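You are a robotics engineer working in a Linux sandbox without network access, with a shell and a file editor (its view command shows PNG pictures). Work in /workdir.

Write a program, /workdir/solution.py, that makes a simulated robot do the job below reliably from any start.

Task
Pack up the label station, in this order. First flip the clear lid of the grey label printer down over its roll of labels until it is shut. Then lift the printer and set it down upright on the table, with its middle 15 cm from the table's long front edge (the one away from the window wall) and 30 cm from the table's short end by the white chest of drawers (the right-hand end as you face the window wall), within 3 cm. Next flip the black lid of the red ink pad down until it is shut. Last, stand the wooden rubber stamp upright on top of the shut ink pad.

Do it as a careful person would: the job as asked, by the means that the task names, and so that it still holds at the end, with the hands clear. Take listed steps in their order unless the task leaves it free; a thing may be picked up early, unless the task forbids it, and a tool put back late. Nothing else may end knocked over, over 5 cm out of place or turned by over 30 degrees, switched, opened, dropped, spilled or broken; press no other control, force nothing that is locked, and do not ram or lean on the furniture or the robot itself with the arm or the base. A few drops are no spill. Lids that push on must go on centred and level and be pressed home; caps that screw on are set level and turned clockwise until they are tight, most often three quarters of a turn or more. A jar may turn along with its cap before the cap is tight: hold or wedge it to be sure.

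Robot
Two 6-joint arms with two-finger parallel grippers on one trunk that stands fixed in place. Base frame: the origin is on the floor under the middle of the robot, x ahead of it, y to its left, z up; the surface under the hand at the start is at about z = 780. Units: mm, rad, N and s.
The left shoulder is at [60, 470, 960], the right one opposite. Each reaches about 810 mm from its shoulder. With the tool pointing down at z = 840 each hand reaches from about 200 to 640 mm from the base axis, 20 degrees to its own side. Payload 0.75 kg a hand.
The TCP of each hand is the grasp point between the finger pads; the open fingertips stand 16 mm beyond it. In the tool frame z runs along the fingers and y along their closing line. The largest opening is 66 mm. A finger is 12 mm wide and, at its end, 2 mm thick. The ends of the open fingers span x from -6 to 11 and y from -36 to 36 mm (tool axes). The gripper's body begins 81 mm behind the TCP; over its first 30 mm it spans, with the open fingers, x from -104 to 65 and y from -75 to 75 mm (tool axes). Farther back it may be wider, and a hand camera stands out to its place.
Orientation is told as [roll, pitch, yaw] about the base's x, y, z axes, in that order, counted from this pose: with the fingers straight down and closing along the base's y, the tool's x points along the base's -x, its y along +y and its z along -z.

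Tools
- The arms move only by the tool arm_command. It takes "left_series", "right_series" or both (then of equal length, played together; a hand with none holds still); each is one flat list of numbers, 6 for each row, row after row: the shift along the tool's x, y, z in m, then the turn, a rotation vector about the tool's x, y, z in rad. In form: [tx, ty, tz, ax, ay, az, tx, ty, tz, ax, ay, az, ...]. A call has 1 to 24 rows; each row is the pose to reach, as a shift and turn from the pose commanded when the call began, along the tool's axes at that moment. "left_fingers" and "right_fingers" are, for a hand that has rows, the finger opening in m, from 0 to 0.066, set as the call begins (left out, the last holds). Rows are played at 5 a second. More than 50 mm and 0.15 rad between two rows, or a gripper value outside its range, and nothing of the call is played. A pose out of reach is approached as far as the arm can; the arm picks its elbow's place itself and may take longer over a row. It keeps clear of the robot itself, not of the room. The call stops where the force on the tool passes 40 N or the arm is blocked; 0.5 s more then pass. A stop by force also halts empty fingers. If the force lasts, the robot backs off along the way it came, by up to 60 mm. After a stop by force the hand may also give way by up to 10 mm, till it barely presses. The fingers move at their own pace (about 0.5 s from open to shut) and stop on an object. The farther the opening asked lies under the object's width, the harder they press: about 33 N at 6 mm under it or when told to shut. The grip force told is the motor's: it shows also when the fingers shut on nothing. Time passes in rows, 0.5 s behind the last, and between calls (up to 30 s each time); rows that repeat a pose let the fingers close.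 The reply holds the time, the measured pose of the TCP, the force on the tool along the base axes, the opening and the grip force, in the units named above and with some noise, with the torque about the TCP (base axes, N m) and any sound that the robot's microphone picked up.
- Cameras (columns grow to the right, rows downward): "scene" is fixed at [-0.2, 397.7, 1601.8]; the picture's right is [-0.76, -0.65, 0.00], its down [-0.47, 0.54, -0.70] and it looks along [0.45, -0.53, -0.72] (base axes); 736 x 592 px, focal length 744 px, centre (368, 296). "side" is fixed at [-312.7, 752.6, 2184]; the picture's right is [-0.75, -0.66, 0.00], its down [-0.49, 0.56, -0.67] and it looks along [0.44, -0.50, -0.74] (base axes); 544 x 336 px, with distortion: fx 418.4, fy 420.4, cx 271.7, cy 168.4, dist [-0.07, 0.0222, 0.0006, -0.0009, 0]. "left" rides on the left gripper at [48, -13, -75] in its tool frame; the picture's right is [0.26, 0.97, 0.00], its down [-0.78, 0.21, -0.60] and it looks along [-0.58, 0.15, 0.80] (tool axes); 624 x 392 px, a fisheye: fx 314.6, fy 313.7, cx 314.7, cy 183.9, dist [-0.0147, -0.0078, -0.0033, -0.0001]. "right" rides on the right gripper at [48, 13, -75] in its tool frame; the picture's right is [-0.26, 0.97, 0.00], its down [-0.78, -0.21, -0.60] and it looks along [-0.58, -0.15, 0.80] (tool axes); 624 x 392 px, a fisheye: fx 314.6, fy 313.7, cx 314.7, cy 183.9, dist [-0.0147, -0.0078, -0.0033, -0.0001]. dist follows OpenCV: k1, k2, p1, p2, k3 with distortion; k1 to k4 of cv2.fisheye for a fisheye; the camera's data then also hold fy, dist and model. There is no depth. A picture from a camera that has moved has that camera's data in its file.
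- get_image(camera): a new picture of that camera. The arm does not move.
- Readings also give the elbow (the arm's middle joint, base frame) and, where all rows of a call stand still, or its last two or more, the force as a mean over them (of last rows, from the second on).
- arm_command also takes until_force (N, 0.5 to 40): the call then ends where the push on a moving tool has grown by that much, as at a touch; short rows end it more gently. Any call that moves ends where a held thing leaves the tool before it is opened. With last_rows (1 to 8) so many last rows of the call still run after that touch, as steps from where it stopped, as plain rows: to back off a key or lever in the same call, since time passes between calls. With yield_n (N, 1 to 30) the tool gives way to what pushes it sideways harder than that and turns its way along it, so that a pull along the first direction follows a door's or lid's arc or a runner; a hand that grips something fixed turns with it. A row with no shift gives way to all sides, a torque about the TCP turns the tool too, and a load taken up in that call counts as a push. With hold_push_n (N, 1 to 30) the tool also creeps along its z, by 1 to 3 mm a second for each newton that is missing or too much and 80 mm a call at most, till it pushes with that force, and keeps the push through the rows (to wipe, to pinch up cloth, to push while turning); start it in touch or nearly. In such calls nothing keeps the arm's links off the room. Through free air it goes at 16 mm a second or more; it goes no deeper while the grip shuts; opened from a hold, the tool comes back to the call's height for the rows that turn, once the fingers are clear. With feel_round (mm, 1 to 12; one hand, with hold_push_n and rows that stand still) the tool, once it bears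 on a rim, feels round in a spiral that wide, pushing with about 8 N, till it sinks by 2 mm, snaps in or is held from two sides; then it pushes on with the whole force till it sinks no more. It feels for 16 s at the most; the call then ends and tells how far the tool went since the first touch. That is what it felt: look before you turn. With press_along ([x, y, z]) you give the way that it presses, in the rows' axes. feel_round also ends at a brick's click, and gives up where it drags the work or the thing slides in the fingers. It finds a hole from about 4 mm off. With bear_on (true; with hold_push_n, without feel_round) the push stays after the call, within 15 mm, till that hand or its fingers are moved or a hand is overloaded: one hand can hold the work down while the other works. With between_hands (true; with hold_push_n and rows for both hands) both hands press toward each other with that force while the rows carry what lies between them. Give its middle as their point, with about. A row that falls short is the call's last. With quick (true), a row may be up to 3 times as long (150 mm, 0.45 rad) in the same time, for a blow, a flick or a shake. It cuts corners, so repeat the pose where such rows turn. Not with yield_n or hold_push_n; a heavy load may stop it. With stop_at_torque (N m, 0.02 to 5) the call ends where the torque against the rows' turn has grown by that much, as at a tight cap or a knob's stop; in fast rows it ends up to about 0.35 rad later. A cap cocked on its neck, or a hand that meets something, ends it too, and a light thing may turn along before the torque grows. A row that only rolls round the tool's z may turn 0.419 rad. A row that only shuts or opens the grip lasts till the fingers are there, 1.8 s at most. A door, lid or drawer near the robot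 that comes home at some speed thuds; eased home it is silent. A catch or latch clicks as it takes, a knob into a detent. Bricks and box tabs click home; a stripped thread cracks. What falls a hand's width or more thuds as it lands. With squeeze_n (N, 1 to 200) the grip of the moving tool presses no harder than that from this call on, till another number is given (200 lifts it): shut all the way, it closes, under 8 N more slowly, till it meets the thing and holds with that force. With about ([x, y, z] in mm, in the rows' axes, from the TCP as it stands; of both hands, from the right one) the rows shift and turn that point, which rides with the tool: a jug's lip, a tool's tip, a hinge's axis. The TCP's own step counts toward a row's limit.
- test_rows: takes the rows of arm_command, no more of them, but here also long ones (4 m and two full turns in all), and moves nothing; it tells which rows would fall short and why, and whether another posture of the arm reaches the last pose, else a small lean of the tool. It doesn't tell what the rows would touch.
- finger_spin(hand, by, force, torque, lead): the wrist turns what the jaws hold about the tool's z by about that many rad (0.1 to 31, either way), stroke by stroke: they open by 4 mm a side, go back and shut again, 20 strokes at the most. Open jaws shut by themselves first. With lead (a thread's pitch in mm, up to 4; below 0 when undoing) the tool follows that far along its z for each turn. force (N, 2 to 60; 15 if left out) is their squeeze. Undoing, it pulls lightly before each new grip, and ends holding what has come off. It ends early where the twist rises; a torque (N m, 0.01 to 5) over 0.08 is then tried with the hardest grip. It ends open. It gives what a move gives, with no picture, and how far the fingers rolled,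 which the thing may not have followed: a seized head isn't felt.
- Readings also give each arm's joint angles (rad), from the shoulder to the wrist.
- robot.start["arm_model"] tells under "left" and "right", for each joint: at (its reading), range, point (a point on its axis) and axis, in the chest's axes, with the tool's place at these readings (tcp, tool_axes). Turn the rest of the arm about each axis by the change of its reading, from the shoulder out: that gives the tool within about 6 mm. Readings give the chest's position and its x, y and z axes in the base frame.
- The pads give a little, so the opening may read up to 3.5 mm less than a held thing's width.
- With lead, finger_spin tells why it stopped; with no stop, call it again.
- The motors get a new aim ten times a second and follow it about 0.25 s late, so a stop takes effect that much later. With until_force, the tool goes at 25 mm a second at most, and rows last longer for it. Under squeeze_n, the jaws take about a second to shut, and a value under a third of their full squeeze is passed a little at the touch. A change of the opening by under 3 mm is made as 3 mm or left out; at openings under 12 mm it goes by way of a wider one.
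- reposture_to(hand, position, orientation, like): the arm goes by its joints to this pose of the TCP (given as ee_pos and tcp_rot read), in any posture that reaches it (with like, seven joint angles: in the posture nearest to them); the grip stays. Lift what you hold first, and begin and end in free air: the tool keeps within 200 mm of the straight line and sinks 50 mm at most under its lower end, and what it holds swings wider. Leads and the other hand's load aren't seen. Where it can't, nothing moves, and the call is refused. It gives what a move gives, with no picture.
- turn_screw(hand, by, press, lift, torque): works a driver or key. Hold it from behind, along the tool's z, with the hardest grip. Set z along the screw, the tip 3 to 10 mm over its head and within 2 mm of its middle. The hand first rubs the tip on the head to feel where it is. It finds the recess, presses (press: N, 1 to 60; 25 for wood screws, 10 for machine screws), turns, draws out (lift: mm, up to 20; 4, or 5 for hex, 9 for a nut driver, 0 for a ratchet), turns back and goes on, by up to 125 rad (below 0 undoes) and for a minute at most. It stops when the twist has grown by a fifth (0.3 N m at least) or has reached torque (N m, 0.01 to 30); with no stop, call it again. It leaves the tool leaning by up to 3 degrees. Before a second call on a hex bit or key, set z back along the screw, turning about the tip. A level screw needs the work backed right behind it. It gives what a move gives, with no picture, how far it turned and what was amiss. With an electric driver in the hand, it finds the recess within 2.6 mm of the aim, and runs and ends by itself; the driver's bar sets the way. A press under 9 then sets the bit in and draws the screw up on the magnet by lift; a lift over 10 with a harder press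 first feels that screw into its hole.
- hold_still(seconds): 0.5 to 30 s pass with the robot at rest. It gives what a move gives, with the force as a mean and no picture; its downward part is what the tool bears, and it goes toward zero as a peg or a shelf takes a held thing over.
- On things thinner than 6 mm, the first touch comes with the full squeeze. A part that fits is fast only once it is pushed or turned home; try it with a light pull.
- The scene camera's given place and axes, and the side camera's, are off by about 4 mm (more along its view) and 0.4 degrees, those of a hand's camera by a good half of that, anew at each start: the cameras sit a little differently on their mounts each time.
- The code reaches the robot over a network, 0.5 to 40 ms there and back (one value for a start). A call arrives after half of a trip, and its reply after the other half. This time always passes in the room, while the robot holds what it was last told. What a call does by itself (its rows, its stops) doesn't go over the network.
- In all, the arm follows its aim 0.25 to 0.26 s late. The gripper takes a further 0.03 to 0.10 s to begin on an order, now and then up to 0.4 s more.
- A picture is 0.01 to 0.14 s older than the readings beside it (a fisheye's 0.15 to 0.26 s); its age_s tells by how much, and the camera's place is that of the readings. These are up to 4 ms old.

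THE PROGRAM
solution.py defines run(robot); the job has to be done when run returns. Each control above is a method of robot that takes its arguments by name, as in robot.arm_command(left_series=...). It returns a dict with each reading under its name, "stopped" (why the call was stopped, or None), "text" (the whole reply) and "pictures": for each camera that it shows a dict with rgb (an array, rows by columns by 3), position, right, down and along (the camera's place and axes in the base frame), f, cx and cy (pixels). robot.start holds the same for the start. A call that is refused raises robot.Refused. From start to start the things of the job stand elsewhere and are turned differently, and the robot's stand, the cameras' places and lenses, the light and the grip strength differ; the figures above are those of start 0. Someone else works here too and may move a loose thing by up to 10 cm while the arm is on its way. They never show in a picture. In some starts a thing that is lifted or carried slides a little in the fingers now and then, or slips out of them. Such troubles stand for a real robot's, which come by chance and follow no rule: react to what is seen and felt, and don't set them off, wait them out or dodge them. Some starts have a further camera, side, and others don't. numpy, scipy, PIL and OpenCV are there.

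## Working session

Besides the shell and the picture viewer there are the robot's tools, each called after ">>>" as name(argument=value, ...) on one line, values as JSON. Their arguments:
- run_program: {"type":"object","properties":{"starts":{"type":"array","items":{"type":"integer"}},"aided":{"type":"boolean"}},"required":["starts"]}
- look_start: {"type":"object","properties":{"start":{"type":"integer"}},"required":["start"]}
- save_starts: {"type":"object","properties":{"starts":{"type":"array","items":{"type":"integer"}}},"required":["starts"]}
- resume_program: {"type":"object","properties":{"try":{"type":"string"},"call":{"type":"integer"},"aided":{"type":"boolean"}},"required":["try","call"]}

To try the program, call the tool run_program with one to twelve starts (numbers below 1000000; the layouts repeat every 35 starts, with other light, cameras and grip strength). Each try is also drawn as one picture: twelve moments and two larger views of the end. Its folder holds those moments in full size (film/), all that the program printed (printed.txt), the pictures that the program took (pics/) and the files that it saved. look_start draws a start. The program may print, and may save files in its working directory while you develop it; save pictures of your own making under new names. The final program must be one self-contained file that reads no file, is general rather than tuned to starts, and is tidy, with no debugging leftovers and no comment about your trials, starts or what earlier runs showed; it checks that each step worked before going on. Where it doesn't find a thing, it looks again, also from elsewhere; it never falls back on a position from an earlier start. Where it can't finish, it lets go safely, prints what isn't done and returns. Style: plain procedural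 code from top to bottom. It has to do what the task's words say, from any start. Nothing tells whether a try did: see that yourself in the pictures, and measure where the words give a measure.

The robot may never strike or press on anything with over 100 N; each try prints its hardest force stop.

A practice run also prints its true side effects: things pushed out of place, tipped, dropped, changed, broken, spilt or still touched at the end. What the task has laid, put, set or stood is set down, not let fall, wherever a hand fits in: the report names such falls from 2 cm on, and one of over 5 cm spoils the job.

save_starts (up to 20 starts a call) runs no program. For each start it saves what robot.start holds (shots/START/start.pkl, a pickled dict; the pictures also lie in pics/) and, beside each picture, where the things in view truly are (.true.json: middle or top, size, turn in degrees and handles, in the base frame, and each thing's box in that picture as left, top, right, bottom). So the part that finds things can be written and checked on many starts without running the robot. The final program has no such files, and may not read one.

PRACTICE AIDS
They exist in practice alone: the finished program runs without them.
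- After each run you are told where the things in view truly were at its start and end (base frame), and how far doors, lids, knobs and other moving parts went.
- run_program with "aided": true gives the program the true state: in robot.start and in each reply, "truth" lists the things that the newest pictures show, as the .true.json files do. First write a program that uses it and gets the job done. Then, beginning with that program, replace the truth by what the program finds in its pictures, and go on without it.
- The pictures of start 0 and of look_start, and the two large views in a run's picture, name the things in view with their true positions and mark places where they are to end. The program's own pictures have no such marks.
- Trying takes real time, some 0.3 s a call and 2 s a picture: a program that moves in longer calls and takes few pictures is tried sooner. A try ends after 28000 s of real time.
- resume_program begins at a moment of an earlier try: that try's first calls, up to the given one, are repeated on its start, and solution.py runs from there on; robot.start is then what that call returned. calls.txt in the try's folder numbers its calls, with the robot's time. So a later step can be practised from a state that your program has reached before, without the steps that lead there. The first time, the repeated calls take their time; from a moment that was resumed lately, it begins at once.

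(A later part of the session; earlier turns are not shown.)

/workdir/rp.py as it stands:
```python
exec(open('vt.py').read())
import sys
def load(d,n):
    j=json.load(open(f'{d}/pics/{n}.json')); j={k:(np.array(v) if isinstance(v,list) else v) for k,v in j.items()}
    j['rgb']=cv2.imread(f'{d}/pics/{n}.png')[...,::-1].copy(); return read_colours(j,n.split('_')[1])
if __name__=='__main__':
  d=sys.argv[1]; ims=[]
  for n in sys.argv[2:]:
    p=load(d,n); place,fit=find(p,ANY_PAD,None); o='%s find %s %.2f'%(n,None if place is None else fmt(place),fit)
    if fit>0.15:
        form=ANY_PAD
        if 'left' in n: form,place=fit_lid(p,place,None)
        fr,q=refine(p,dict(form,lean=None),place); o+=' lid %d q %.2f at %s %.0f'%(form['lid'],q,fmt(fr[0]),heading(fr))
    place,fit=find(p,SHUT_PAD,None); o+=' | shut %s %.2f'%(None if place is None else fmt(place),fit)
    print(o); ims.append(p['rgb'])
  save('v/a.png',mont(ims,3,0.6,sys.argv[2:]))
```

View /workdir/v/a.png

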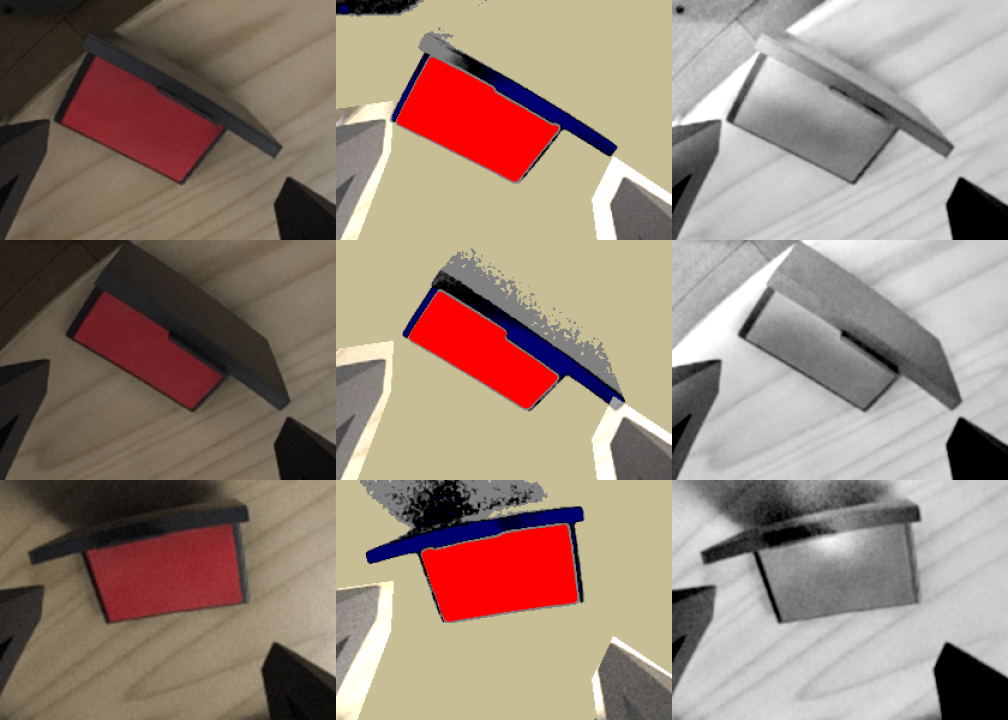

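```bash
cd /workdir && sed -i "s/save('v\/a.png',mont(ims,3,0.6,sys.argv\[2:\]))/save('v\/a.png',mont([i[:260,60:560] for i,n in zip(ims,sys.argv[2:]) if 'left' in n],3,0.7,[n for n in sys.argv[2:] if 'left' in n]))/" rp.py && python3 rp.py runs/098_start5092 080_left 090_left 148_left 151_left 152_scene 154_left 160_left 178_left 183_left 185_left 194_left
```

```text
080_left find  397   95  -37 0.81 lid 100 q 0.81 at  396   96  780 -37 | shut  688  -83  -88 0.42
090_left find  389   22  -17 0.43 lid 178 q 0.72 at  387   14  780 -25 | shut  417   79  155 0.88
148_left find  406  101  105 -0.07 | shut  688  -83  -87 0.42
151_left find None -1.00 | shut None -1.00
152_scene find  394  106  -45 0.21 lid 100 q 0.23 at  397  107  780 -46 | shut  274  414  118 0.49
154_left find None -1.00 | shut  629  488  107 0.17
160_left find  559 -156    4 0.00 | shut  539 -401  -43 0.39
178_left find  457   90    9 0.13 | shut  445  101  -33 0.46
183_left find  397  100  -53 0.22 lid 70 q 0.67 at  410  112  780 -40 | shut  686   54  -91 0.55
185_left find  394   89  -41 0.00 | shut  686  -84   95 0.44
194_left find None -1.00 | shut  409  106  139 0.90
```

View /workdir/v/a.png

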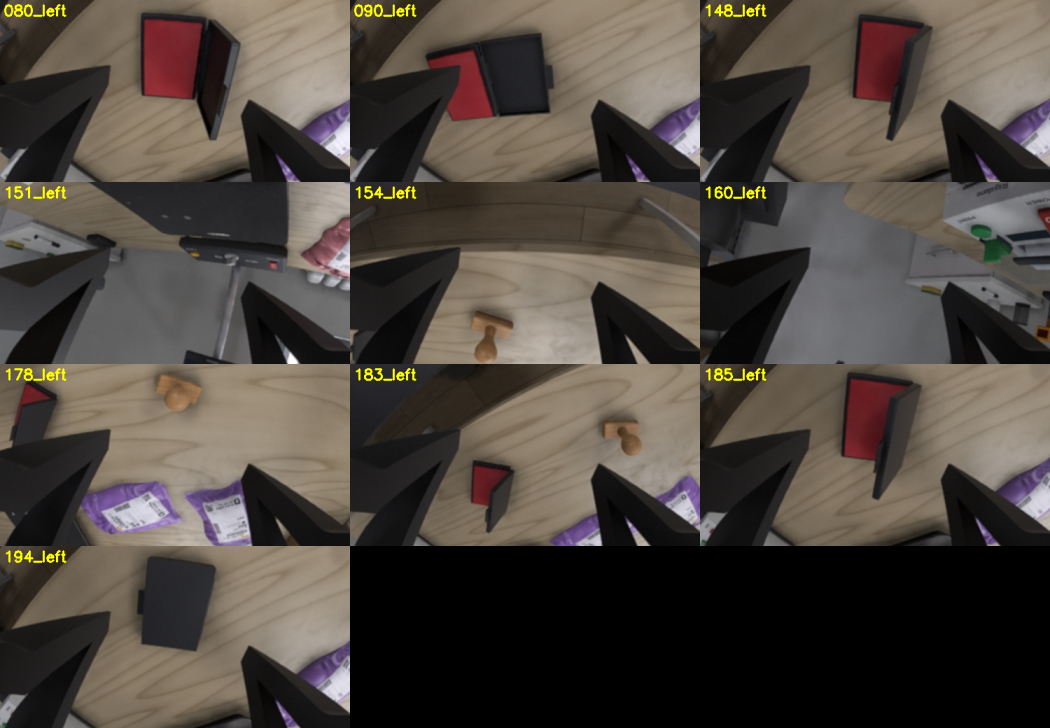

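```bash
cd /workdir && ls && wc -l arm.py see.py look.py table.py printer.py pad.py main.py head.txt && cat see.py
```

```text
an.py
an2.py
an3.py
arm.py
b.sh
bx.sh
cal1.py
cal2.py
cal3.py
carry.py
chk.py
crop.py
ctl.py
dbg.py
dev.py
e1.py
e10.py
e11.py
e12.py
e13.py
e14.py
e15.py
e16.py
e17.py
e2.py
e3.py
e4.py
e5.py
e6.py
e7.py
e8.py
e9.py
err.py
ev1.py
ev2.py
ev3.py
final.py
final.sh
firstpad.pkl
fm.py
fm2.py
fm3.py
head.txt
kin.py
lay.py
lid.py
look.py
m_flat.py
m_h.py
m_latch.py
m_p.py
m_rel.py
main.py
mk.sh
mk2.sh
mont.py
mv.py
o.sh
old
oo.sh
p.py
pad.py
pics
plot.py
pm.py
pm2.py
printer.py
printer_dbg.py
reg.pkl
reg.py
rel.py
rp.py
runs
see.py
shots
solution.py
start0
t1.py
t10.py
t11.py
t12.py
t13.py
t14.py
t15.py
t16.py
t17.py
t18.py
t19.py
t2.py
t20.py
t21.py
t22.py
t3.py
t4.py
t5.py
t6.py
t7.py
t8.py
t9.py
tab.py
table.py
v
vt.py
  282 arm.py
  263 see.py
  127 look.py
   60 table.py
  181 printer.py
  254 pad.py
   27 main.py
    3 head.txt
 1197 total


# ---------------------------------------------------------------- seeing

PATCH = 160
FINGER_OUTLINES = ([(218, 130), (236, 165), (206, 392), (0, 392), (0, 235), (90, 215)],
                   [(402, 84), (500, 98), (624, 132), (624, 392), (505, 392), (404, 125)])


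def box(x, y, z):
    return np.array([[a, b, c] for a in x for b in y for c in z], float)


def rings(middle, *radii_and_heights):
    return np.array([[middle[0] + r * np.cos(a), middle[1] + r * np.sin(a), z]
                     for r, z in radii_and_heights for a in np.arange(16) * np.pi / 8])


def pad_model(lid_angle):
    lid = (box((-54, 54), (-35.5, 37), (9.5, 15.5)) - PAD_HINGE) @ turn([-np.radians(lid_angle), 0, 0]).T + PAD_HINGE
    parts = [('black', box((-54, 54), (-34, 34), (1, 8))), ('red', box((-50, 50), (-31, 31), (11,))), ('black', lid)]
    if lid_angle == 0:
        return dict(name='ink pad', lid=0, mark=('black', (0, 0, 15), 30), reach=105, lean=None,
                    around=[('not black', box((-72, 72), (-52, 52), (0, 15)))], parts=parts[::2])
    return dict(name='ink pad', lid=lid_angle, mark=('red', (0, 0, 11), 20), reach=125, lean=1.5, yaw=1.5,
                around=[], parts=parts)


# A model lists convex coloured parts in the thing's own frame, whose origin is on the table;
# its mark is the colour, place and size of the spot by which it is first picked out;
# lean is how many degrees its lean may be misjudged, or None if its outline does not show it;
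# yaw is how many degrees a fixed camera may misjudge its heading.
PAD_HINGE = np.array([0.0, 37.0, 8.0])
FLAT = 178
PRINTER = dict(name='label printer', mark=('green', (-48, -40, 80), 8), reach=85, lean=1.5, yaw=1.5, around=[], parts=[
    ('navy', box((-25.5, -10), (-24, 23.5), (76,))),
    ('green', rings((-48, -40), (10.5, 76), (10.5, 80.5))),
    ('red', box((-58.5, -36.5), (33.5, 46.5), (76, 83.5))),
    ('green', box((-20, -0.5), (-56, -35.5), (76, 86))),
    ('green', box((-22, -17), (-56, -35.5), (76, 100)))])
STAMP = dict(name='rubber stamp', mark=('orange', (0, 0, 35), 12), reach=75, lean=2.5, yaw=8,
             around=[('not orange', rings((0, 0), (42, 0), (42, 18), (24, 80)))], parts=[
    ('orange', box((-31, 31), (-14, 14), (4, 15))),
    ('orange', rings((0, 0), (8, 15), (6.5, 37.5))),
    ('orange', rings((0, 0), (6.5, 37.5), (14, 55), (15.5, 62), (13.5, 70), (6, 76), (1, 78)))])
PADS = {angle: pad_model(angle) for angle in (0, 45, 70, 85, 100, FLAT)}
OPEN_PAD, SHUT_PAD = dict(PADS[100], expected=100), PADS[0]
ANY_PAD = dict(PADS[100], lean=None, otherwise=SHUT_PAD)
PAD_HEIGHT = 15.0
STAMP_ON_PAD = dict(STAMP, name='stamp on the ink pad', mark=('orange', (0, 0, 35 + PAD_HEIGHT), 12),
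                    around=[('black', rings((0, 0), (34, PAD_HEIGHT)))],
                    parts=[(colour, corners + PAD_HEIGHT * UP) for colour, corners in STAMP['parts']])


def pixels(picture, points):
    """Where points of the base frame show in a picture."""
    d = (points - picture['position']) @ np.array([picture['right'], picture['down'], picture['along']]).T
    flat = d[..., :2] / np.maximum(d[..., 2:], 1e-3)
    r = np.linalg.norm(flat, axis=-1, keepdims=True) + 1e-9
    k = picture.get('dist')
    if picture.get('model') == 'fisheye':
        a = np.arctan(r)
        flat = flat * a / r * np.polyval(np.r_[k[::-1], 1], a * a)
    elif k is not None:
        flat = flat * np.polyval([k[4], k[1], k[0], 1], np.minimum(r * r, 2))
    return flat * [picture['f'], picture.get('fy', picture['f'])] + [picture['cx'], picture['cy']]


def sample(layer, where):
    where = np.clip(where, -10, 2000).astype(np.float32)
    return cv2.remap(layer, where[..., 0], where[..., 1], cv2.INTER_LINEAR)


def plane(xs, ys, z):
    return np.stack(np.broadcast_arrays(xs[:, None], ys[None, :], z), axis=-1)


def unhidden(picture, camera):
    """Ones where the picture is not covered by the robot's own arms or fingers."""
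    mask = np.ones(picture['rgb'].shape[:2], np.float32)
    if camera in HANDS:
        mask[:] = np.hypot(*(np.indices(mask.shape) - np.array([picture['cy'], picture['cx']])[:, None, None])) < 315
        for outline in FINGER_OUTLINES:
            outline = np.array(outline)
            cv2.fillPoly(mask, [outline if camera == 'right' else outline * [-1, 1] + [629, 0]], 0)
    return mask


def ramp(value, middle, width):
    return np.clip((value - middle) / width, -1, 1)


def read_colours(picture, camera):
    """Adds maps from -1 to 1 of how much each pixel has each colour, judged against the wood near it."""
    R, G, B = np.log(cv2.GaussianBlur(picture['rgb'].astype(np.float32), (0, 0), 0.7) + 6).transpose(2, 0, 1)
    tone = np.stack([R - G, R - B, (R + G + B) / 3], axis=-1)
    free = unhidden(picture, camera)
    table = pixels(picture, plane(np.arange(300, 620, 4.), np.arange(-520, 520, 4.), TABLE_Z))
    spots = sample(tone, table)[sample(free, table) > 0.99]
    spots = spots[(np.abs(spots[:, 0] - 0.05) < 0.2) & (np.abs(spots[:, 1] - 0.25) < 0.4) & (spots[:, 2] > 3.5)]
    if len(spots) < 50:
        return None
    usual = near = np.median(spots[spots[:, 1] >= np.percentile(spots[:, 1], 30)], axis=0)
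    wide = lambda layer: cv2.blur(cv2.blur(layer, (61, 61)), (61, 61))
    for _ in range(2):
        redder, warmer, lighter = (tone - near).transpose(2, 0, 1)
        black = np.clip(-warmer / 0.28, -0.5, 1) - lighter / 0.8 - 1.1
        wood = (free * (black < -0.2) * (np.abs(redder) < 0.11) * (np.abs(warmer + 0.05) < 0.23)).astype(np.float32)
        near = (wide(tone * wood[..., None]) + 0.02 * usual) / (wide(wood)[..., None] + 0.02)
    redder, warmer, lighter = (tone - near).transpose(2, 0, 1)
    black = np.clip(-warmer / 0.28, -0.5, 1) - lighter / 0.8 - 1.1
    red = ramp(redder, 0.5, 0.15)
    colours = {
        'red': red,
        'green': ramp(G - np.maximum(R, B), 0.15, 0.1),
        'orange': np.minimum.reduce([ramp(redder + warmer, 0.27, 0.12), ramp(warmer - redder, 0, 0.06), -red]),
        'black': np.minimum.reduce([ramp(black, 0, 0.3), ramp(warmer - redder, -0.48, 0.08), -red]),
        'navy': np.minimum.reduce([ramp(black, 0.4, 0.4), -ramp(redder, 0.1, 0.1), -ramp(G - B, 0.15, 0.1)])}
    colours['wood'] = 2 * wood - 1  # DEV
    colours['not black'] = -colours['black']
    colours['not orange'] = -colours['orange']
    return dict(picture, camera=camera, free=free, tone=tone,
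                colours={c: (m * free).astype(np.float32) for c, m in colours.items()})


def close_up(picture, middle, reach):
    """The colour maps around a point, resampled as a plain pinhole camera would show them."""
    along = middle - picture['position']
    right = unit(np.cross(picture['down'], along))
    axes = np.array([right, unit(np.cross(along, right)), unit(along)])
    f = PATCH / 2 * np.linalg.norm(along) / reach
    grid = (np.arange(PATCH) - PATCH / 2) / f
    where = pixels(picture, picture['position'] + plane(grid, grid, 1.0).swapaxes(0, 1) @ axes)
    layers = np.stack([np.zeros((PATCH, PATCH))] + [sample(m, where) for m in picture['colours'].values()], axis=-1)
    return dict(position=picture['position'], axes=axes, f=f, layers=layers.astype(np.float32).ravel(),
                where=where,  # DEV
                labels={colour: k for k, colour in enumerate(picture['colours'], 1)},
                first=np.arange(PATCH ** 2) * layers.shape[-1])


def draw(patch, parts, frame):
    labels = np.zeros((PATCH, PATCH), np.uint8)
    to_camera, origin = patch['axes'] @ frame[1], patch['axes'] @ (frame[0] - patch['position'])
    for colour, corners in parts:
        d = corners @ to_camera.T + origin
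        flat = (d[:, :2] / np.maximum(d[:, 2:], 10) * patch['f'] + PATCH / 2) * 16
        cv2.fillConvexPoly(labels, cv2.convexHull(flat.astype(np.int32)), patch['labels'][colour], shift=4)
    return labels.ravel()


def match(patch, parts, frame):
    return float(patch['layers'][patch['first'] + draw(patch, parts, frame)].sum())


def climb(score, start, steps, rounds=14, seed=0):
    """Search around start for the highest score, with a cloud of trials that shrinks onto the best."""
    rng = np.random.default_rng(seed)
    mean, spread = np.array(start, float), np.diag(np.array(steps, float) ** 2)
    for _ in range(rounds):
        trials = rng.multivariate_normal(mean, spread, 8 * len(mean) + 6)
        best = trials[np.argsort([-score(t) for t in trials])[:len(mean) + 2]]
        spread = 0.55 * spread + 0.45 * (best - mean).T @ (best - mean) / len(best) * 0.8
        mean = best.mean(axis=0)
    return mean, score(mean)


def frame_of(place):
    return np.array([place[0], place[1], TABLE_Z]), yaw_turn(place[2])


def middle_of(model):
    return np.mean([corners.mean(axis=0) for _, corners in model['parts']], axis=0)


def candidates(picture, model, near):
    """The points of the work area that look most like the model's mark."""
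    colour, point, size = model['mark']
    spots = plane(np.arange(170, 680, 3.0), np.arange(-480, 560, 3.0), TABLE_Z + point[2])
    seen = np.maximum(sample(picture['colours'][colour], pixels(picture, spots)), 0)
    spot = cv2.GaussianBlur(seen, (0, 0), size / 3) - cv2.GaussianBlur(seen, (0, 0), size * 0.6)
    peaks = (spot == cv2.dilate(spot, np.ones((7, 7)))) & (spot > 0.02)
    if near is not None:
        peaks &= np.linalg.norm((spots - near[0] - near[1] @ point)[..., :2], axis=-1) < 140
    return spots[peaks][np.argsort(-spot[peaks])[:5]]


def quality(patch, model, frame):
    """Mean agreement of a model's colours with the picture; hidden parts count as none."""
    parts = model['around'] + model['parts']
    labels = draw(patch, parts, frame)
    values = patch['layers'][patch['first'] + labels]
    shares = [(values[labels == k].sum(), (labels == k).sum()) for k in {patch['labels'][c] for c, _ in parts}]
    weights = np.sqrt([n for _, n in shares])
    return float(sum(v / max(n, 1) * w for (v, n), w in zip(shares, weights)) / max(weights.sum(), 1))


def find(picture, model, near=None):
    """The best place (x, y, yaw) for a model on the table, and how well it fits there."""
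    parts, mark = model['parts'], np.array(model['mark'][1], float)
    trials = []
    for spot in candidates(picture, model, near):
        patch = close_up(picture, spot, model['reach'] + 50)
        size = 0.8 * model['mark'][2]
        for yaw in range(-180, 180, 15):
            around = [np.r_[(spot - yaw_turn(yaw) @ (mark + [0, shift, 0]))[:2], yaw] for shift in (-size, 0, size)]
            trials.append(max(((quality(patch, model, frame_of(p)), p, patch) for p in around), key=lambda t: t[0]))
    found = []
    for _, place, patch in sorted(trials, key=lambda t: -t[0])[:5]:
        place, _ = climb(lambda p: match(patch, parts, frame_of(p)), place, (6, 6, 6), 9)
        found.append((quality(patch, model, frame_of(place)), place))
    fit, place = max(found, key=lambda t: t[0], default=(-1, None))
    return place, fit


def fit_lid(picture, place, expected):
    """The model of the pad whose lid angle fits best, and its place. Since a shadow can pass for a lid,
    the expected angle wins a close contest, but its lean is then not trusted."""
    patch = close_up(picture, frame_of(place)[0], 150)
    favour = lambda pad: 1.25 if pad['lid'] == expected else 1
    fits = [(pad, *climb(lambda p: match(patch, pad['parts'], frame_of(p)), place + [0, 0, flip], (8, 8, 5), 9))
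            for pad in PADS.values() for flip in ((0, 180) if pad['lid'] else (0,))]
    likely = sorted(fits, key=lambda fit: -favour(fit[0]) * fit[2])[:3]
    fits = [(pad, place, match(patch, pad['parts'], refine(picture, pad, place)[0])) for pad, place, _ in likely]
    pad, place, score = max(fits, key=lambda fit: favour(fit[0]) * fit[2])
    return dict(pad, lean=pad['lean'] if score == max(fit[2] for fit in fits) else None), place


def refine(picture, model, place):
    """The model's frame as this camera sees it. A hand's camera is not quite where it is read,
    so for it the frame may also lean and stand off the table."""
    parts = model['parts']
    middle = middle_of(model)
    origin, axes = frame_of(place)
    centre = origin + axes @ middle
    ray = (centre - picture['position']) / (centre - picture['position'])[2]
    patch = close_up(picture, centre, model['reach'])
    free = 6 if picture['camera'] in HANDS and model['lean'] else 3

    def frame(v):
        v = np.r_[v, 0, 0, 0]
        R = turn(np.radians([v[4], v[5], 0])) @ yaw_turn(place[2] + v[2])
        return centre + [v[0], v[1], 0] + v[3] * ray - R @ middle, R
    doubt = np.array([np.inf, np.inf, np.inf, 12, 3.5, 3.5])[:free]
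    v, _ = climb(lambda v: match(patch, parts, frame(v)) - 5 * np.sum((v / doubt) ** 2),
                 np.zeros(free), (2, 2, 2, 6, 2.5, 2.5)[:free], 4 * free)
    return frame(v), quality(patch, model, frame(v))


def locate(picture, model, near):
    """The frame of a thing in a picture and the model that fits it; None for the frame if it isn't clearly there."""
    by_hand = picture['camera'] in HANDS
    place, fit = find(picture, model, near)
    if fit > 0.15:
        form = model
        if by_hand and 'lid' in model:
            form, place = fit_lid(picture, place, model.get('expected'))
        form = dict(form, lean=model['lean'] and form['lean'])
        frame, fit = refine(picture, form, place)
        dev_sight(picture['camera'], picture, form, frame, fit)  # DEV
        if fit > (0.4 if by_hand else 0.25) and frame[1][2, 2] > np.cos(np.radians(13)):
            return frame, form
    else: dprint('  sight', picture['camera'], dev_name(model), 'none %.2f' % fit); dev_log('none', picture)  # DEV
    return locate(picture, model['otherwise'], near) if 'otherwise' in model else (None, model)
```

```bash
cd /workdir && cat look.py && cat rp.py
```

```text
# ---------------------------------------------------------------- finding the things

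PARKED = {'left': (np.array([330.0, 480.0, 1040.0]), aim(0, 82)),
          'right': (np.array([330.0, -440.0, 1040.0]), aim(0, 82))}
TOUR = {'left': ((330, 380), (480, 330), (330, 200), (480, 150), (400, 20)),
        'right': ((420, -140), (400, -10), (420, -290))}
FINGER_EDGES = np.array([[(12.6, 43, -20), (8.8, 33, 0), (-1.5, 33, 0), (-3.8, 33, -26)],
                         [(-6.6, -33, -26), (-1.3, -33, 0), (8.6, -33, 0), (13.7, -38, -20)]])


def park(hand):
    travel(hand, *PARKED[hand], fingers=66)


def learn_mount(hand, picture):
    """Where the open fingers show in a hand's picture tells how its camera is shifted on its mount."""
    edges = FINGER_EDGES if hand == 'right' else FINGER_EDGES[:, ::-1] * [1, -1, 1]
    tip, tool = measured(hand)
    points = tip + np.linspace(edges[:, :-1], edges[:, 1:], 12).reshape(12, -1, 3) @ tool.T
    along = np.diff(pixels(picture, points), axis=0)[1:]
    outside = along[..., ::-1] * [-1, 1] / np.linalg.norm(along, axis=-1, keepdims=True)
    light = np.log(cv2.GaussianBlur(picture['rgb'].astype(np.float32).mean(axis=2), (0, 0), 1.0) + 6)

    def contrast(shift, width):
        where = pixels(picture, points[1:-1] - tool @ shift)
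        step = sample(light, where + width * outside) - sample(light, where - width * outside)
        return np.clip(step, -0.3, 0.5).mean() - 0.0002 * shift @ shift
    shift, _ = climb(lambda s: contrast(s, 3), np.zeros(3), (2.5, 2, 2.5), 10)
    shift, fit = climb(lambda s: contrast(s, 1.2), shift, (0.6, 0.6, 0.6), 8)
    dprint('  mount', hand, fmt(shift, 4, 1), '%.2f' % fit)  # DEV
    if fit > STATE[hand]['mount fit']:
        STATE[hand].update({'mount': shift, 'mount fit': fit})


def take_picture(camera):
    picture = dict(note(STATE['robot'].get_image(camera=camera))['pictures'][camera])
    if camera in HANDS:
        (read_tip, read_tool), (tip, tool) = forward(camera, read_joints(camera))[:2], measured(camera)
        R = tool @ read_tool.T
        picture.update({k: R @ picture[k] for k in ('right', 'down', 'along')},
                       position=tip + R @ (picture['position'] - read_tip))
        if opening(camera) > 65:
            learn_mount(camera, picture)
        picture['position'] = picture['position'] + tool @ STATE[camera]['mount']
    return read_colours(picture, camera)


def joint_effect(hand, point):
    """How a point that rides with the hand shifts and turns for each rad of each joint."""
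    tip, _, J, _ = forward(hand, joints(hand))
    return np.vstack([1000 * J[:3] + np.cross(J[3:].T, point - tip).T, J[3:]])


def learn_zeros(hand, picture, model, frame, yaw):
    """Things stand flat on the table, so any lean or height that a hand's camera sees in them is an error in
    the zeros of its joints. Corrects the zeros and the frames seen earlier; returns this frame as it then is."""
    arm, middle = STATE[hand], middle_of(model)
    centre = at(frame, *middle)
    H = joint_effect(hand, centre)[[3, 4, 5, 2]]
    error = np.r_[turn_between(frame[1], yaw_turn(heading(frame) if yaw is None else yaw)),
                  TABLE_Z + middle[2] - centre[2]]
    noise = np.r_[np.radians([model['lean'], model['lean'], 90 if yaw is None else model['yaw']]), 3.5]
    doubt = arm['doubt'] + np.diag(0.1 * ZERO_DOUBT) ** 2
    gain = doubt @ H.T @ np.linalg.inv(H @ doubt @ H.T + np.diag(noise ** 2))
    change = gain @ error
    centre, camera = (p + joint_effect(hand, p)[:3] @ change for p in (centre, picture['position']))
    arm.update(zero=arm['zero'] + change, q=arm['q'] + change, doubt=doubt - gain @ H @ doubt)
    for (origin, axes), effect in arm['seen']:
        origin += effect[:3] @ change * LEVEL
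        axes[:] = turn(effect[5] @ change * UP) @ axes
    centre = camera + (centre - camera) * (TABLE_Z + middle[2] - camera[2]) / (centre - camera)[2]
    axes = yaw_turn(azimuth(turn(H[:3] @ change) @ frame[1][:, 0]))
    return centre - axes @ middle, axes


def sight(camera, model, near=None, yaw=None):
    """The frame of a thing in a new picture, or None if it isn't clearly there.
    yaw is its heading as a fixed camera saw it, if that is how it was found."""
    picture = take_picture(camera)
    frame, model = locate(picture, model, near) if picture else (None, model)
    if frame is None or camera not in HANDS:
        return frame
    STATE['lid angle'] = model.get('lid')
    unmoved = yaw is not None and apart(frame[0], near[0]) < 45 and abs((heading(frame) - yaw + 180) % 360 - 180) < 12
    if model['lean']:
        frame = learn_zeros(camera, picture, model, frame, yaw if unmoved else None)
    STATE[camera]['seen'].append((frame, joint_effect(camera, frame[0])))
    dprint('    ->', fmt(frame[0][:2]), '%.0f' % heading(frame))  # DEV
    return frame


def view_of(hand, point, back, height):
    """A pose a little short of a point, as seen from the shoulder, from which the hand's camera shows it."""
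    az = outward(hand, point)
    tip = at_height(point - back * yaw_turn(az)[:, 0], height)
    return tip, aim(az, steepest(hand, tip, az, 84))


def guesses(hand, model, last):
    """Places to try for a thing, each with its heading if a fixed camera saw it: where it last was, what the
    fixed cameras show, also with the arms out of their way, and what the hand sees on a tour over the table."""
    yield last, None
    for arms_aside in (False, True):
        if arms_aside:
            park('left')
            park('right')
        for camera in STATE['fixed cameras']:
            frame = sight(camera, model)
            yield frame, frame and heading(frame)
    for x, y in TOUR[hand]:
        travel(hand, *view_of(hand, np.array([x, y, TABLE_Z]), 110, 240), fingers=66)
        yield sight(hand, model), None


def look_at(hand, model, viewpoint, last=None):
    """Bring a hand's camera to a thing until it is seen where it is expected."""
    for frame, yaw in guesses(hand, model, last):
        for _ in range(4):
            if frame is None:
                break
            travel(hand, *viewpoint(frame), fingers=66)
            expected, frame, yaw = frame, sight(hand, model, frame, yaw), None
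            if frame and apart(frame[0], expected[0]) < 12:
                return frame
    raise Unfinished(f'the {model["name"]} is not found')
exec(open('vt.py').read())
import sys
def load(d,n):
    j=json.load(open(f'{d}/pics/{n}.json')); j={k:(np.array(v) if isinstance(v,list) else v) for k,v in j.items()}
    j['rgb']=cv2.imread(f'{d}/pics/{n}.png')[...,::-1].copy(); return read_colours(j,n.split('_')[1])
if __name__=='__main__':
  d=sys.argv[1]; ims=[]
  for n in sys.argv[2:]:
    p=load(d,n); place,fit=find(p,ANY_PAD,None); o='%s find %s %.2f'%(n,None if place is None else fmt(place),fit)
    if fit>0.15:
        form=ANY_PAD
        if 'left' in n: form,place=fit_lid(p,place,None)
        fr,q=refine(p,dict(form,lean=None),place); o+=' lid %d q %.2f at %s %.0f'%(form['lid'],q,fmt(fr[0]),heading(fr))
    place,fit=find(p,SHUT_PAD,None); o+=' | shut %s %.2f'%(None if place is None else fmt(place),fit)
    print(o); ims.append(p['rgb'])
  save('v/a.png',mont([i[:260,60:560] for i,n in zip(ims,sys.argv[2:]) if 'left' in n],3,0.7,[n for n in sys.argv[2:] if 'left' in n]))
```

```bash
cd /workdir && cat pad.py main.py head.txt table.py
```

```text
# ---------------------------------------------------------------- the ink pad and the stamp
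# The pad's frame has y running toward the hinge of its lid.

PAD_HALF = (54.0, 36.0)
PAD_LINKS = np.array([71.0, 79.0])  # from the far edge to the hinge, and from there to the lid's tab
KNOB_HEIGHT = 62.0
OVER_PAD = PAD_HEIGHT + 15
FINGERTIP_ROW = 100
HAND_OUTLINE = np.r_[box((0,), (-20, 20), (0,)), box((0,), (-45, 45), (-70,)), box((-104, 0, 65), (-50, 0, 50), (-97,))]


def pad_view(frame):
    return view_of('left', frame[0], 55, 150)


def stamp_view(frame):
    return view_of('left', frame[0], 25, 135)


def tool_for(path):
    az = outward('left', path[0])
    return aim(az, min(steepest('left', point, az) for point in path))


def stroke(path, step):
    """Come down with shut fingers, draw them along a path and lift them."""
    tool = tool_for(path)
    travel('left', at_height(path[0], 115), tool, fingers=0)
    settle('left', (path[0], tool), 12, within=4)
    r1('down', 'left')  # DEV
    move('left', [(point, tool) for point in path[1:]], step)
    r1('pushed', 'left')  # DEV
    move('left', [(at_height(planned('left')[0], 115), tool)])


def flip_pad_lid(frame):
    """Push the lid over from behind, first high up and then low down.
    The fingers do not sink as they push, which would drag a leaning lid farther open."""
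    stroke([at(frame, 0, y, z) for y, z in ((86, 62), (0, 62), (66, 36), (-20, 36))], 10)


def has_room(pose, stamp):
    """Whether the arm takes a pose with elbow and wrist bent, clear of the robot's body and of the stamp."""
    tip, tool = pose
    bent = stretch('left', *pose) < 578 and inverse('left', *pose, STATE['left']['q'])[4] > 0.25
    low = [point for point in tip + HAND_OUTLINE @ tool.T if point[2] < TABLE_Z + 90]
    return bent and (tip - WRIST * tool[:, 2])[0] > 210 and all(apart(point, stamp[0]) > 44 for point in low)


def limit_squeeze(newtons):
    note(STATE['robot'].arm_command(left_series=[0.0] * 6, squeeze_n=newtons))


def lid_pose(frame, y, z, lean):
    """The fingers close along the hinge of the pad's lid, with the wrist leaning over the pad by so many degrees."""
    tool = frame[1] @ aim(90 * STATE['lid side'], 90 - lean * STATE['lid side'])
    return at(frame, 0, y, z) + tool @ [-3.6, 0, 0], tool


def free_leans(frame, y, z, stamp):
    leans = [lean for lean in range(-30, 55, 5) if has_room(lid_pose(frame, y, z, lean), stamp)]
    if not leans:
        raise Unfinished("the ink pad's lid lies flat where the hand has no room to raise it")
    return leans


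def pinch_flat_lid(frame, lean, width, gap):
    """Feel for the table, bring the fingers up to the lid's rim, draw them back by a gap and shut them on its tab.
    Returns where they then are in the pad's frame."""
    here = lambda: frame[1].T @ (measured('left')[0] - lid_pose(frame, 0, 0, lean)[0])
    travel('left', *lid_pose(frame, 132, 30, lean), fingers=width)
    settle('left', lid_pose(frame, 132, 14, lean), 10, within=1.5)
    for z in range(8, -13, -4):
        if move('left', [lid_pose(frame, 132, z, lean)], 3, hold=1) or here()[2] > z + 4.5:
            break
    z = here()[2]
    show('table',frame)  # DEV
    settle('left', lid_pose(frame, 130, z + 3, lean), 3, within=1)
    move('left', [lid_pose(frame, 106, z + 3, lean)], 4, hold=1)
    show('in',frame)  # DEV
    y = here()[1] + gap
    settle('left', lid_pose(frame, y, z + 3, lean), 2, within=1)
    move('left', [lid_pose(frame, y, z - 1, lean)], 2, hold=1)
    set_fingers('left', 0)
    show('shut',frame)  # DEV
    return y, z


def holds_lid():
    return 28 < opening('left') < 34


def let_go_of_lid(height):
    set_fingers('left', 44)
    tip, tool = planned('left')
    move('left', [(at_height(tip, height), tool)], 12)


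def fold_pad(frame, y, z, first, swing):
    """Tip the flat pad up on its far edge while the tab pivots in a light grip. Then hold the tab firmly and
    lay the base down again; as the hand leans from its first angle by a swing, the lid comes past upright."""
    def pose(base, lid, lean):
        angles = np.radians([base, lid])
        return lid_pose(frame, y + PAD_LINKS @ (np.cos(angles) - 1), z + 1 + PAD_LINKS @ np.sin(angles), lean)
    tilt = min(88 - swing, 70)
    move('left', [pose(0, 0, first)], 3)
    limit_squeeze(1)
    move('left', [pose(angle, angle, first) for angle in np.linspace(0, tilt, 12)], 7)
    show('tilt',frame)  # DEV
    limit_squeeze(200)
    set_fingers('left', 0)
    if holds_lid():
        stages = np.linspace((tilt, tilt, first), (0, tilt + swing, first + swing), 16)
        move('left', [pose(*stage) for stage in stages], 7, hold=1)
    show('fold',frame)  # DEV


def raise_flat_lid(frame, home):
    """Draw the pad home by the tab of its lid, which has fallen right back, and stand the lid up.
    Leaning fingers cover more of the tab than upright ones. Tells if the tab was there."""
    stamp = look_at('left', STAMP, stamp_view)
    STATE['lid side'] = np.sign(home[1][:, 1] @ (home[0] - shoulder('left')))
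    last = max(free_leans(home, 25, 78, stamp))
    first = min(free_leans(home, 132, 0, stamp), key=lambda lean: (abs(lean) < 15, abs(lean - last + 45)))
    lean = min(free_leans(frame, 132, 0, stamp), key=abs)
    dprint('leans', lean, first, last)  # DEV
    _, z = pinch_flat_lid(frame, lean, 63, 0)
    found = holds_lid()
    if found:
        move('left', [lid_pose(home, 118, z + 1, lean)], 6)
        let_go_of_lid(25)
        y, z = pinch_flat_lid(home, first, 40, 3 - abs(first) / 10)
        if holds_lid():
            fold_pad(home, y, z, first, min(last - first, 45))
    let_go_of_lid(125)
    show('up',home)  # DEV
    return found


def nudge_pad(frame, place):
    """Push the shut pad a short way toward a place, square to one of its sides; tells if there was room to."""
    stamp = look_at('left', STAMP, stamp_view)
    sides = [(sign * frame[1][:, k], half) for k, half in enumerate(PAD_HALF) for sign in (1, -1)]
    for out, half in sorted(sides, key=lambda side: side[0] @ (place - frame[0])):
        way = min(out @ (frame[0] - place), 30)
        path = [frame[0] + (half + gap) * out + 5 * UP for gap in (18, 5 - way, 15 - way)]
        if way > 10 and all(has_room((tip, tool_for(path)), stamp) for tip in path):
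            stroke(path, 5)
            return True
    return False


def put_pad_back(frame, place):
    """Bring the shut pad near to where it stood, if it has got away from there."""
    for _ in range(6):
        if apart(frame[0], place) < 38 or not nudge_pad(frame, place):
            break
        frame = look_at('left', SHUT_PAD, pad_view, frame)
    return frame


def shut_pad_lid():
    home = frame = look_at('left', OPEN_PAD, pad_view)
    for _ in range(6):
        if STATE['lid angle'] == FLAT and raise_flat_lid(frame, home):
            frame = home
        else:
            flip_pad_lid(frame)
        frame = look_at('left', ANY_PAD, pad_view, frame)
        if STATE['lid angle'] == 0:
            return put_pad_back(frame, home[0])
    raise Unfinished("the ink pad's lid does not shut")


def knob_pose(point, pitch, lift):
    """The hand's pose around the knob of a stamp that stands so many mm above a point on the table."""
    tool = aim(outward('left', point), pitch)
    return at_height(point, KNOB_HEIGHT + lift) + tool @ [-3.6, 0, 13], tool


def holds_knob():
    return 24 < opening('left') < 34


def pinch_knob(point, pitch, lift):
    settle('left', knob_pose(point, pitch, lift + 40), fingers=66, within=3)
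    settle('left', knob_pose(point, pitch, lift), 8, within=2)
    set_fingers('left', 0)
    r1('knob', 'left', (point, np.eye(3)))  # DEV
    return holds_knob()


def set_stamp_down(point, pitch, lift):
    move('left', [knob_pose(point, pitch, OVER_PAD)], 12)
    settle('left', knob_pose(point, pitch, lift + 8), 4, within=2)
    move('left', [knob_pose(point, pitch, lift - 4)], 2, hold=1)
    r1('set', 'left', (point, np.eye(3)))  # DEV


def pad_stays(pad):
    """Whether the hand's camera, looking past the held stamp, shows the pad where it was."""
    picture = take_picture('left')
    if not picture:
        return False
    dev_log('held', picture); LOG[-1]['pad'] = pad  # DEV
    colours = picture['colours']
    colours['black'][FINGERTIP_ROW:] = 0
    colours['black'][colours['orange'] > 0] = 0
    patch, lid = close_up(picture, pad[0], 130), dict(SHUT_PAD, around=[])
    was = np.r_[pad[0][:2], heading(pad)]
    place, _ = climb(lambda p: match(patch, lid['parts'], frame_of(p)) - np.sum((p - was) ** 2) / 30, was, (15, 15, 10))
    dprint('held', fmt(place - was), '%.2f' % quality(patch, lid, frame_of(place)))  # DEV
    return apart(place, was) < 15 and quality(patch, lid, frame_of(place)) > 0.1


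def carry_stamp(start, lift, pad, pitch, pad_is_sure):
    """Take the pinched stamp low over the table to the pad and lower it onto the lid.
    If the arm is stopped or the pad has been moved, the stamp goes back to where it stood."""
    way = (pad[0] - start) * LEVEL
    near = start + way * max(0, 1 - 125 / np.linalg.norm(way))
    short = pad[0] - 1.5 * (88 - pitch) * yaw_turn(outward('left', pad[0]))[:, 0]
    path = ((start, lift + 14), (near, lift + 14), (near, OVER_PAD), (short, OVER_PAD))
    stopped = move('left', [knob_pose(point, pitch, height) for point, height in path], step=12, hold=2)
    if not stopped and (pad_is_sure or pad_stays(pad)):
        set_stamp_down(pad[0], pitch, PAD_HEIGHT)
    elif holds_knob():
        set_stamp_down(start, pitch, lift)


def let_go_of_knob():
    set_fingers('left', 66)
    tip, tool = planned('left')
    move('left', [(at_height(tip, 130), tool)], 12)


def stand_stamp_on_pad(pad):
    stamp, on_pad, pad_is_sure = None, None, False
    for _ in range(5):
        model, lift = (STAMP_ON_PAD, PAD_HEIGHT) if on_pad else (STAMP, 0)
        stamp = look_at('left', model, stamp_view, on_pad or stamp)
        pitch = min(steepest('left', at_height(p, KNOB_HEIGHT + 15), outward('left', p)) for p in (stamp[0], pad[0]))
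        dprint('pitch', pitch)  # DEV
        if pinch_knob(stamp[0], pitch, lift):
            carry_stamp(stamp[0], lift, pad, pitch, pad_is_sure)
        let_go_of_knob()
        travel('left', *pad_view(pad), fingers=66)
        on_pad = sight('left', STAMP_ON_PAD, pad)
        if on_pad and apart(on_pad[0], pad[0]) < 22:
            return
        before, pad = pad, look_at('left', SHUT_PAD, pad_view, pad)
        pad_is_sure = apart(before[0], pad[0]) < 10
    raise Unfinished('the stamp does not get onto the ink pad')


# ---------------------------------------------------------------- the job

def run(robot):
    begin(robot)
    to_do = ["shut the printer's lid", 'put the printer in its place',
             "shut the ink pad's lid", 'stand the stamp on the ink pad']
    try:
        park('left')
        printer = shut_printer_lid()
        to_do.pop(0)
        move_printer(printer)
        to_do.pop(0)
        park('right')
        pad = shut_pad_lid()
        to_do.pop(0)
        stand_stamp_on_pad(pad)
        print('The label station is packed up.')
    except (Unfinished, robot.Refused) as reason:
        print(f'Stopped because {reason}. Not done: {"; ".join(to_do)}.')
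    for hand in HANDS:
        try:
            park(hand)
        except (Unfinished, robot.Refused) as reason:
            print(f'The {hand} hand is not drawn back because {reason}.')
    dprint('END', to_do); dev_save()  # DEV
"""Pack up the label station: shut the printer's lid, carry the printer to its place,
shut the ink pad's lid and stand the stamp on it. Lengths are in mm."""



# ---------------------------------------------------------------- the table's corner

FROM_FRONT_EDGE = 150.0
FROM_RIGHT_END = 300.0
PRINTER_MIDDLE = 5.0  # along its x: between the middles with and without the label tray
TABLE_TURNS = [yaw_turn(yaw) for yaw in np.arange(-6, 6.1, 0.5)]


def edge_profile(picture, start, out, along):
    """For each mm from a spot on the table in a direction: how clearly a straight edge runs across there."""
    grid = plane(np.arange(-5, 345, 1.0), np.arange(-110, 130, 2.0), 0)
    where = pixels(picture, start + grid @ np.array([out, along, UP]))
    tone = cv2.blur(sample(picture['tone'], where) * [4, 2, 1], (13, 9))
    seen = cv2.erode(np.floor(sample(picture['free'], where)), np.ones((21, 13)))[5:-5]
    step = np.linalg.norm(tone[10:] - tone[:-10], axis=-1)
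    step = step / np.maximum(cv2.dilate(step, np.ones((21, 1))), 0.3)
    return (step * seen).sum(axis=1) / np.maximum(seen.sum(axis=1), 30)


def first_edge(picture, spot, axis):
    """The profiles, one for each trial turn of the table, up to the first clear edge against an axis."""
    profiles = np.array([edge_profile(picture, spot, -R[:, axis], R[:, 1 - axis]) for R in TABLE_TURNS])
    clear = profiles.max(axis=0) > 0.7
    return profiles[:, :clear.argmax() + 18] if clear.any() else None


def fit_corner(picture, spot):
    """The frame of the table's front right corner, from the first edges outward of a spot on the table."""
    front = first_edge(picture, spot, 0)
    if front is None:
        return None
    inner = spot + [160 - front.shape[1], 0, 0]
    end = first_edge(picture, inner, 1)
    if end is None:
        return None
    best = np.argmax(front.max(axis=1) * end.max(axis=1))
    R = TABLE_TURNS[best]
    DEVI[:] = front[best].max(), end[best].max()  # DEV
    return R @ [spot @ R[:, 0] - front[best].argmax(), inner @ R[:, 1] - end[best].argmax(), TABLE_Z], R


def find_printer_goal():
    """Where the printer's frame belongs, once two looks at the table's corner agree on it."""
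    goals = []
    for x, y, az in ((430, -350, -100), (405, -385, -104), (455, -330, -108), (385, -345, -96), (440, -410, -100)):
        travel('right', np.array([x, y, TABLE_Z + 240]), aim(az, 88), fingers=66)
        picture = take_picture('right')
        dev_log('corner' + '2' * bool(goals), picture)  # DEV
        corner = picture and fit_corner(picture, np.array([x + 10, y - 30, TABLE_Z]))
        if corner:
            goal = at(corner, FROM_FRONT_EDGE - PRINTER_MIDDLE, FROM_RIGHT_END, 0)
            dprint('  goal', fmt(goal), '%.1f' % heading(corner))  # DEV
            for earlier in goals:
                if apart(earlier, goal) < 12:
                    return (earlier + goal) / 2
            goals.append(goal)
    raise Unfinished('the edges of the table are not found')
DEVI = []  # DEV
```

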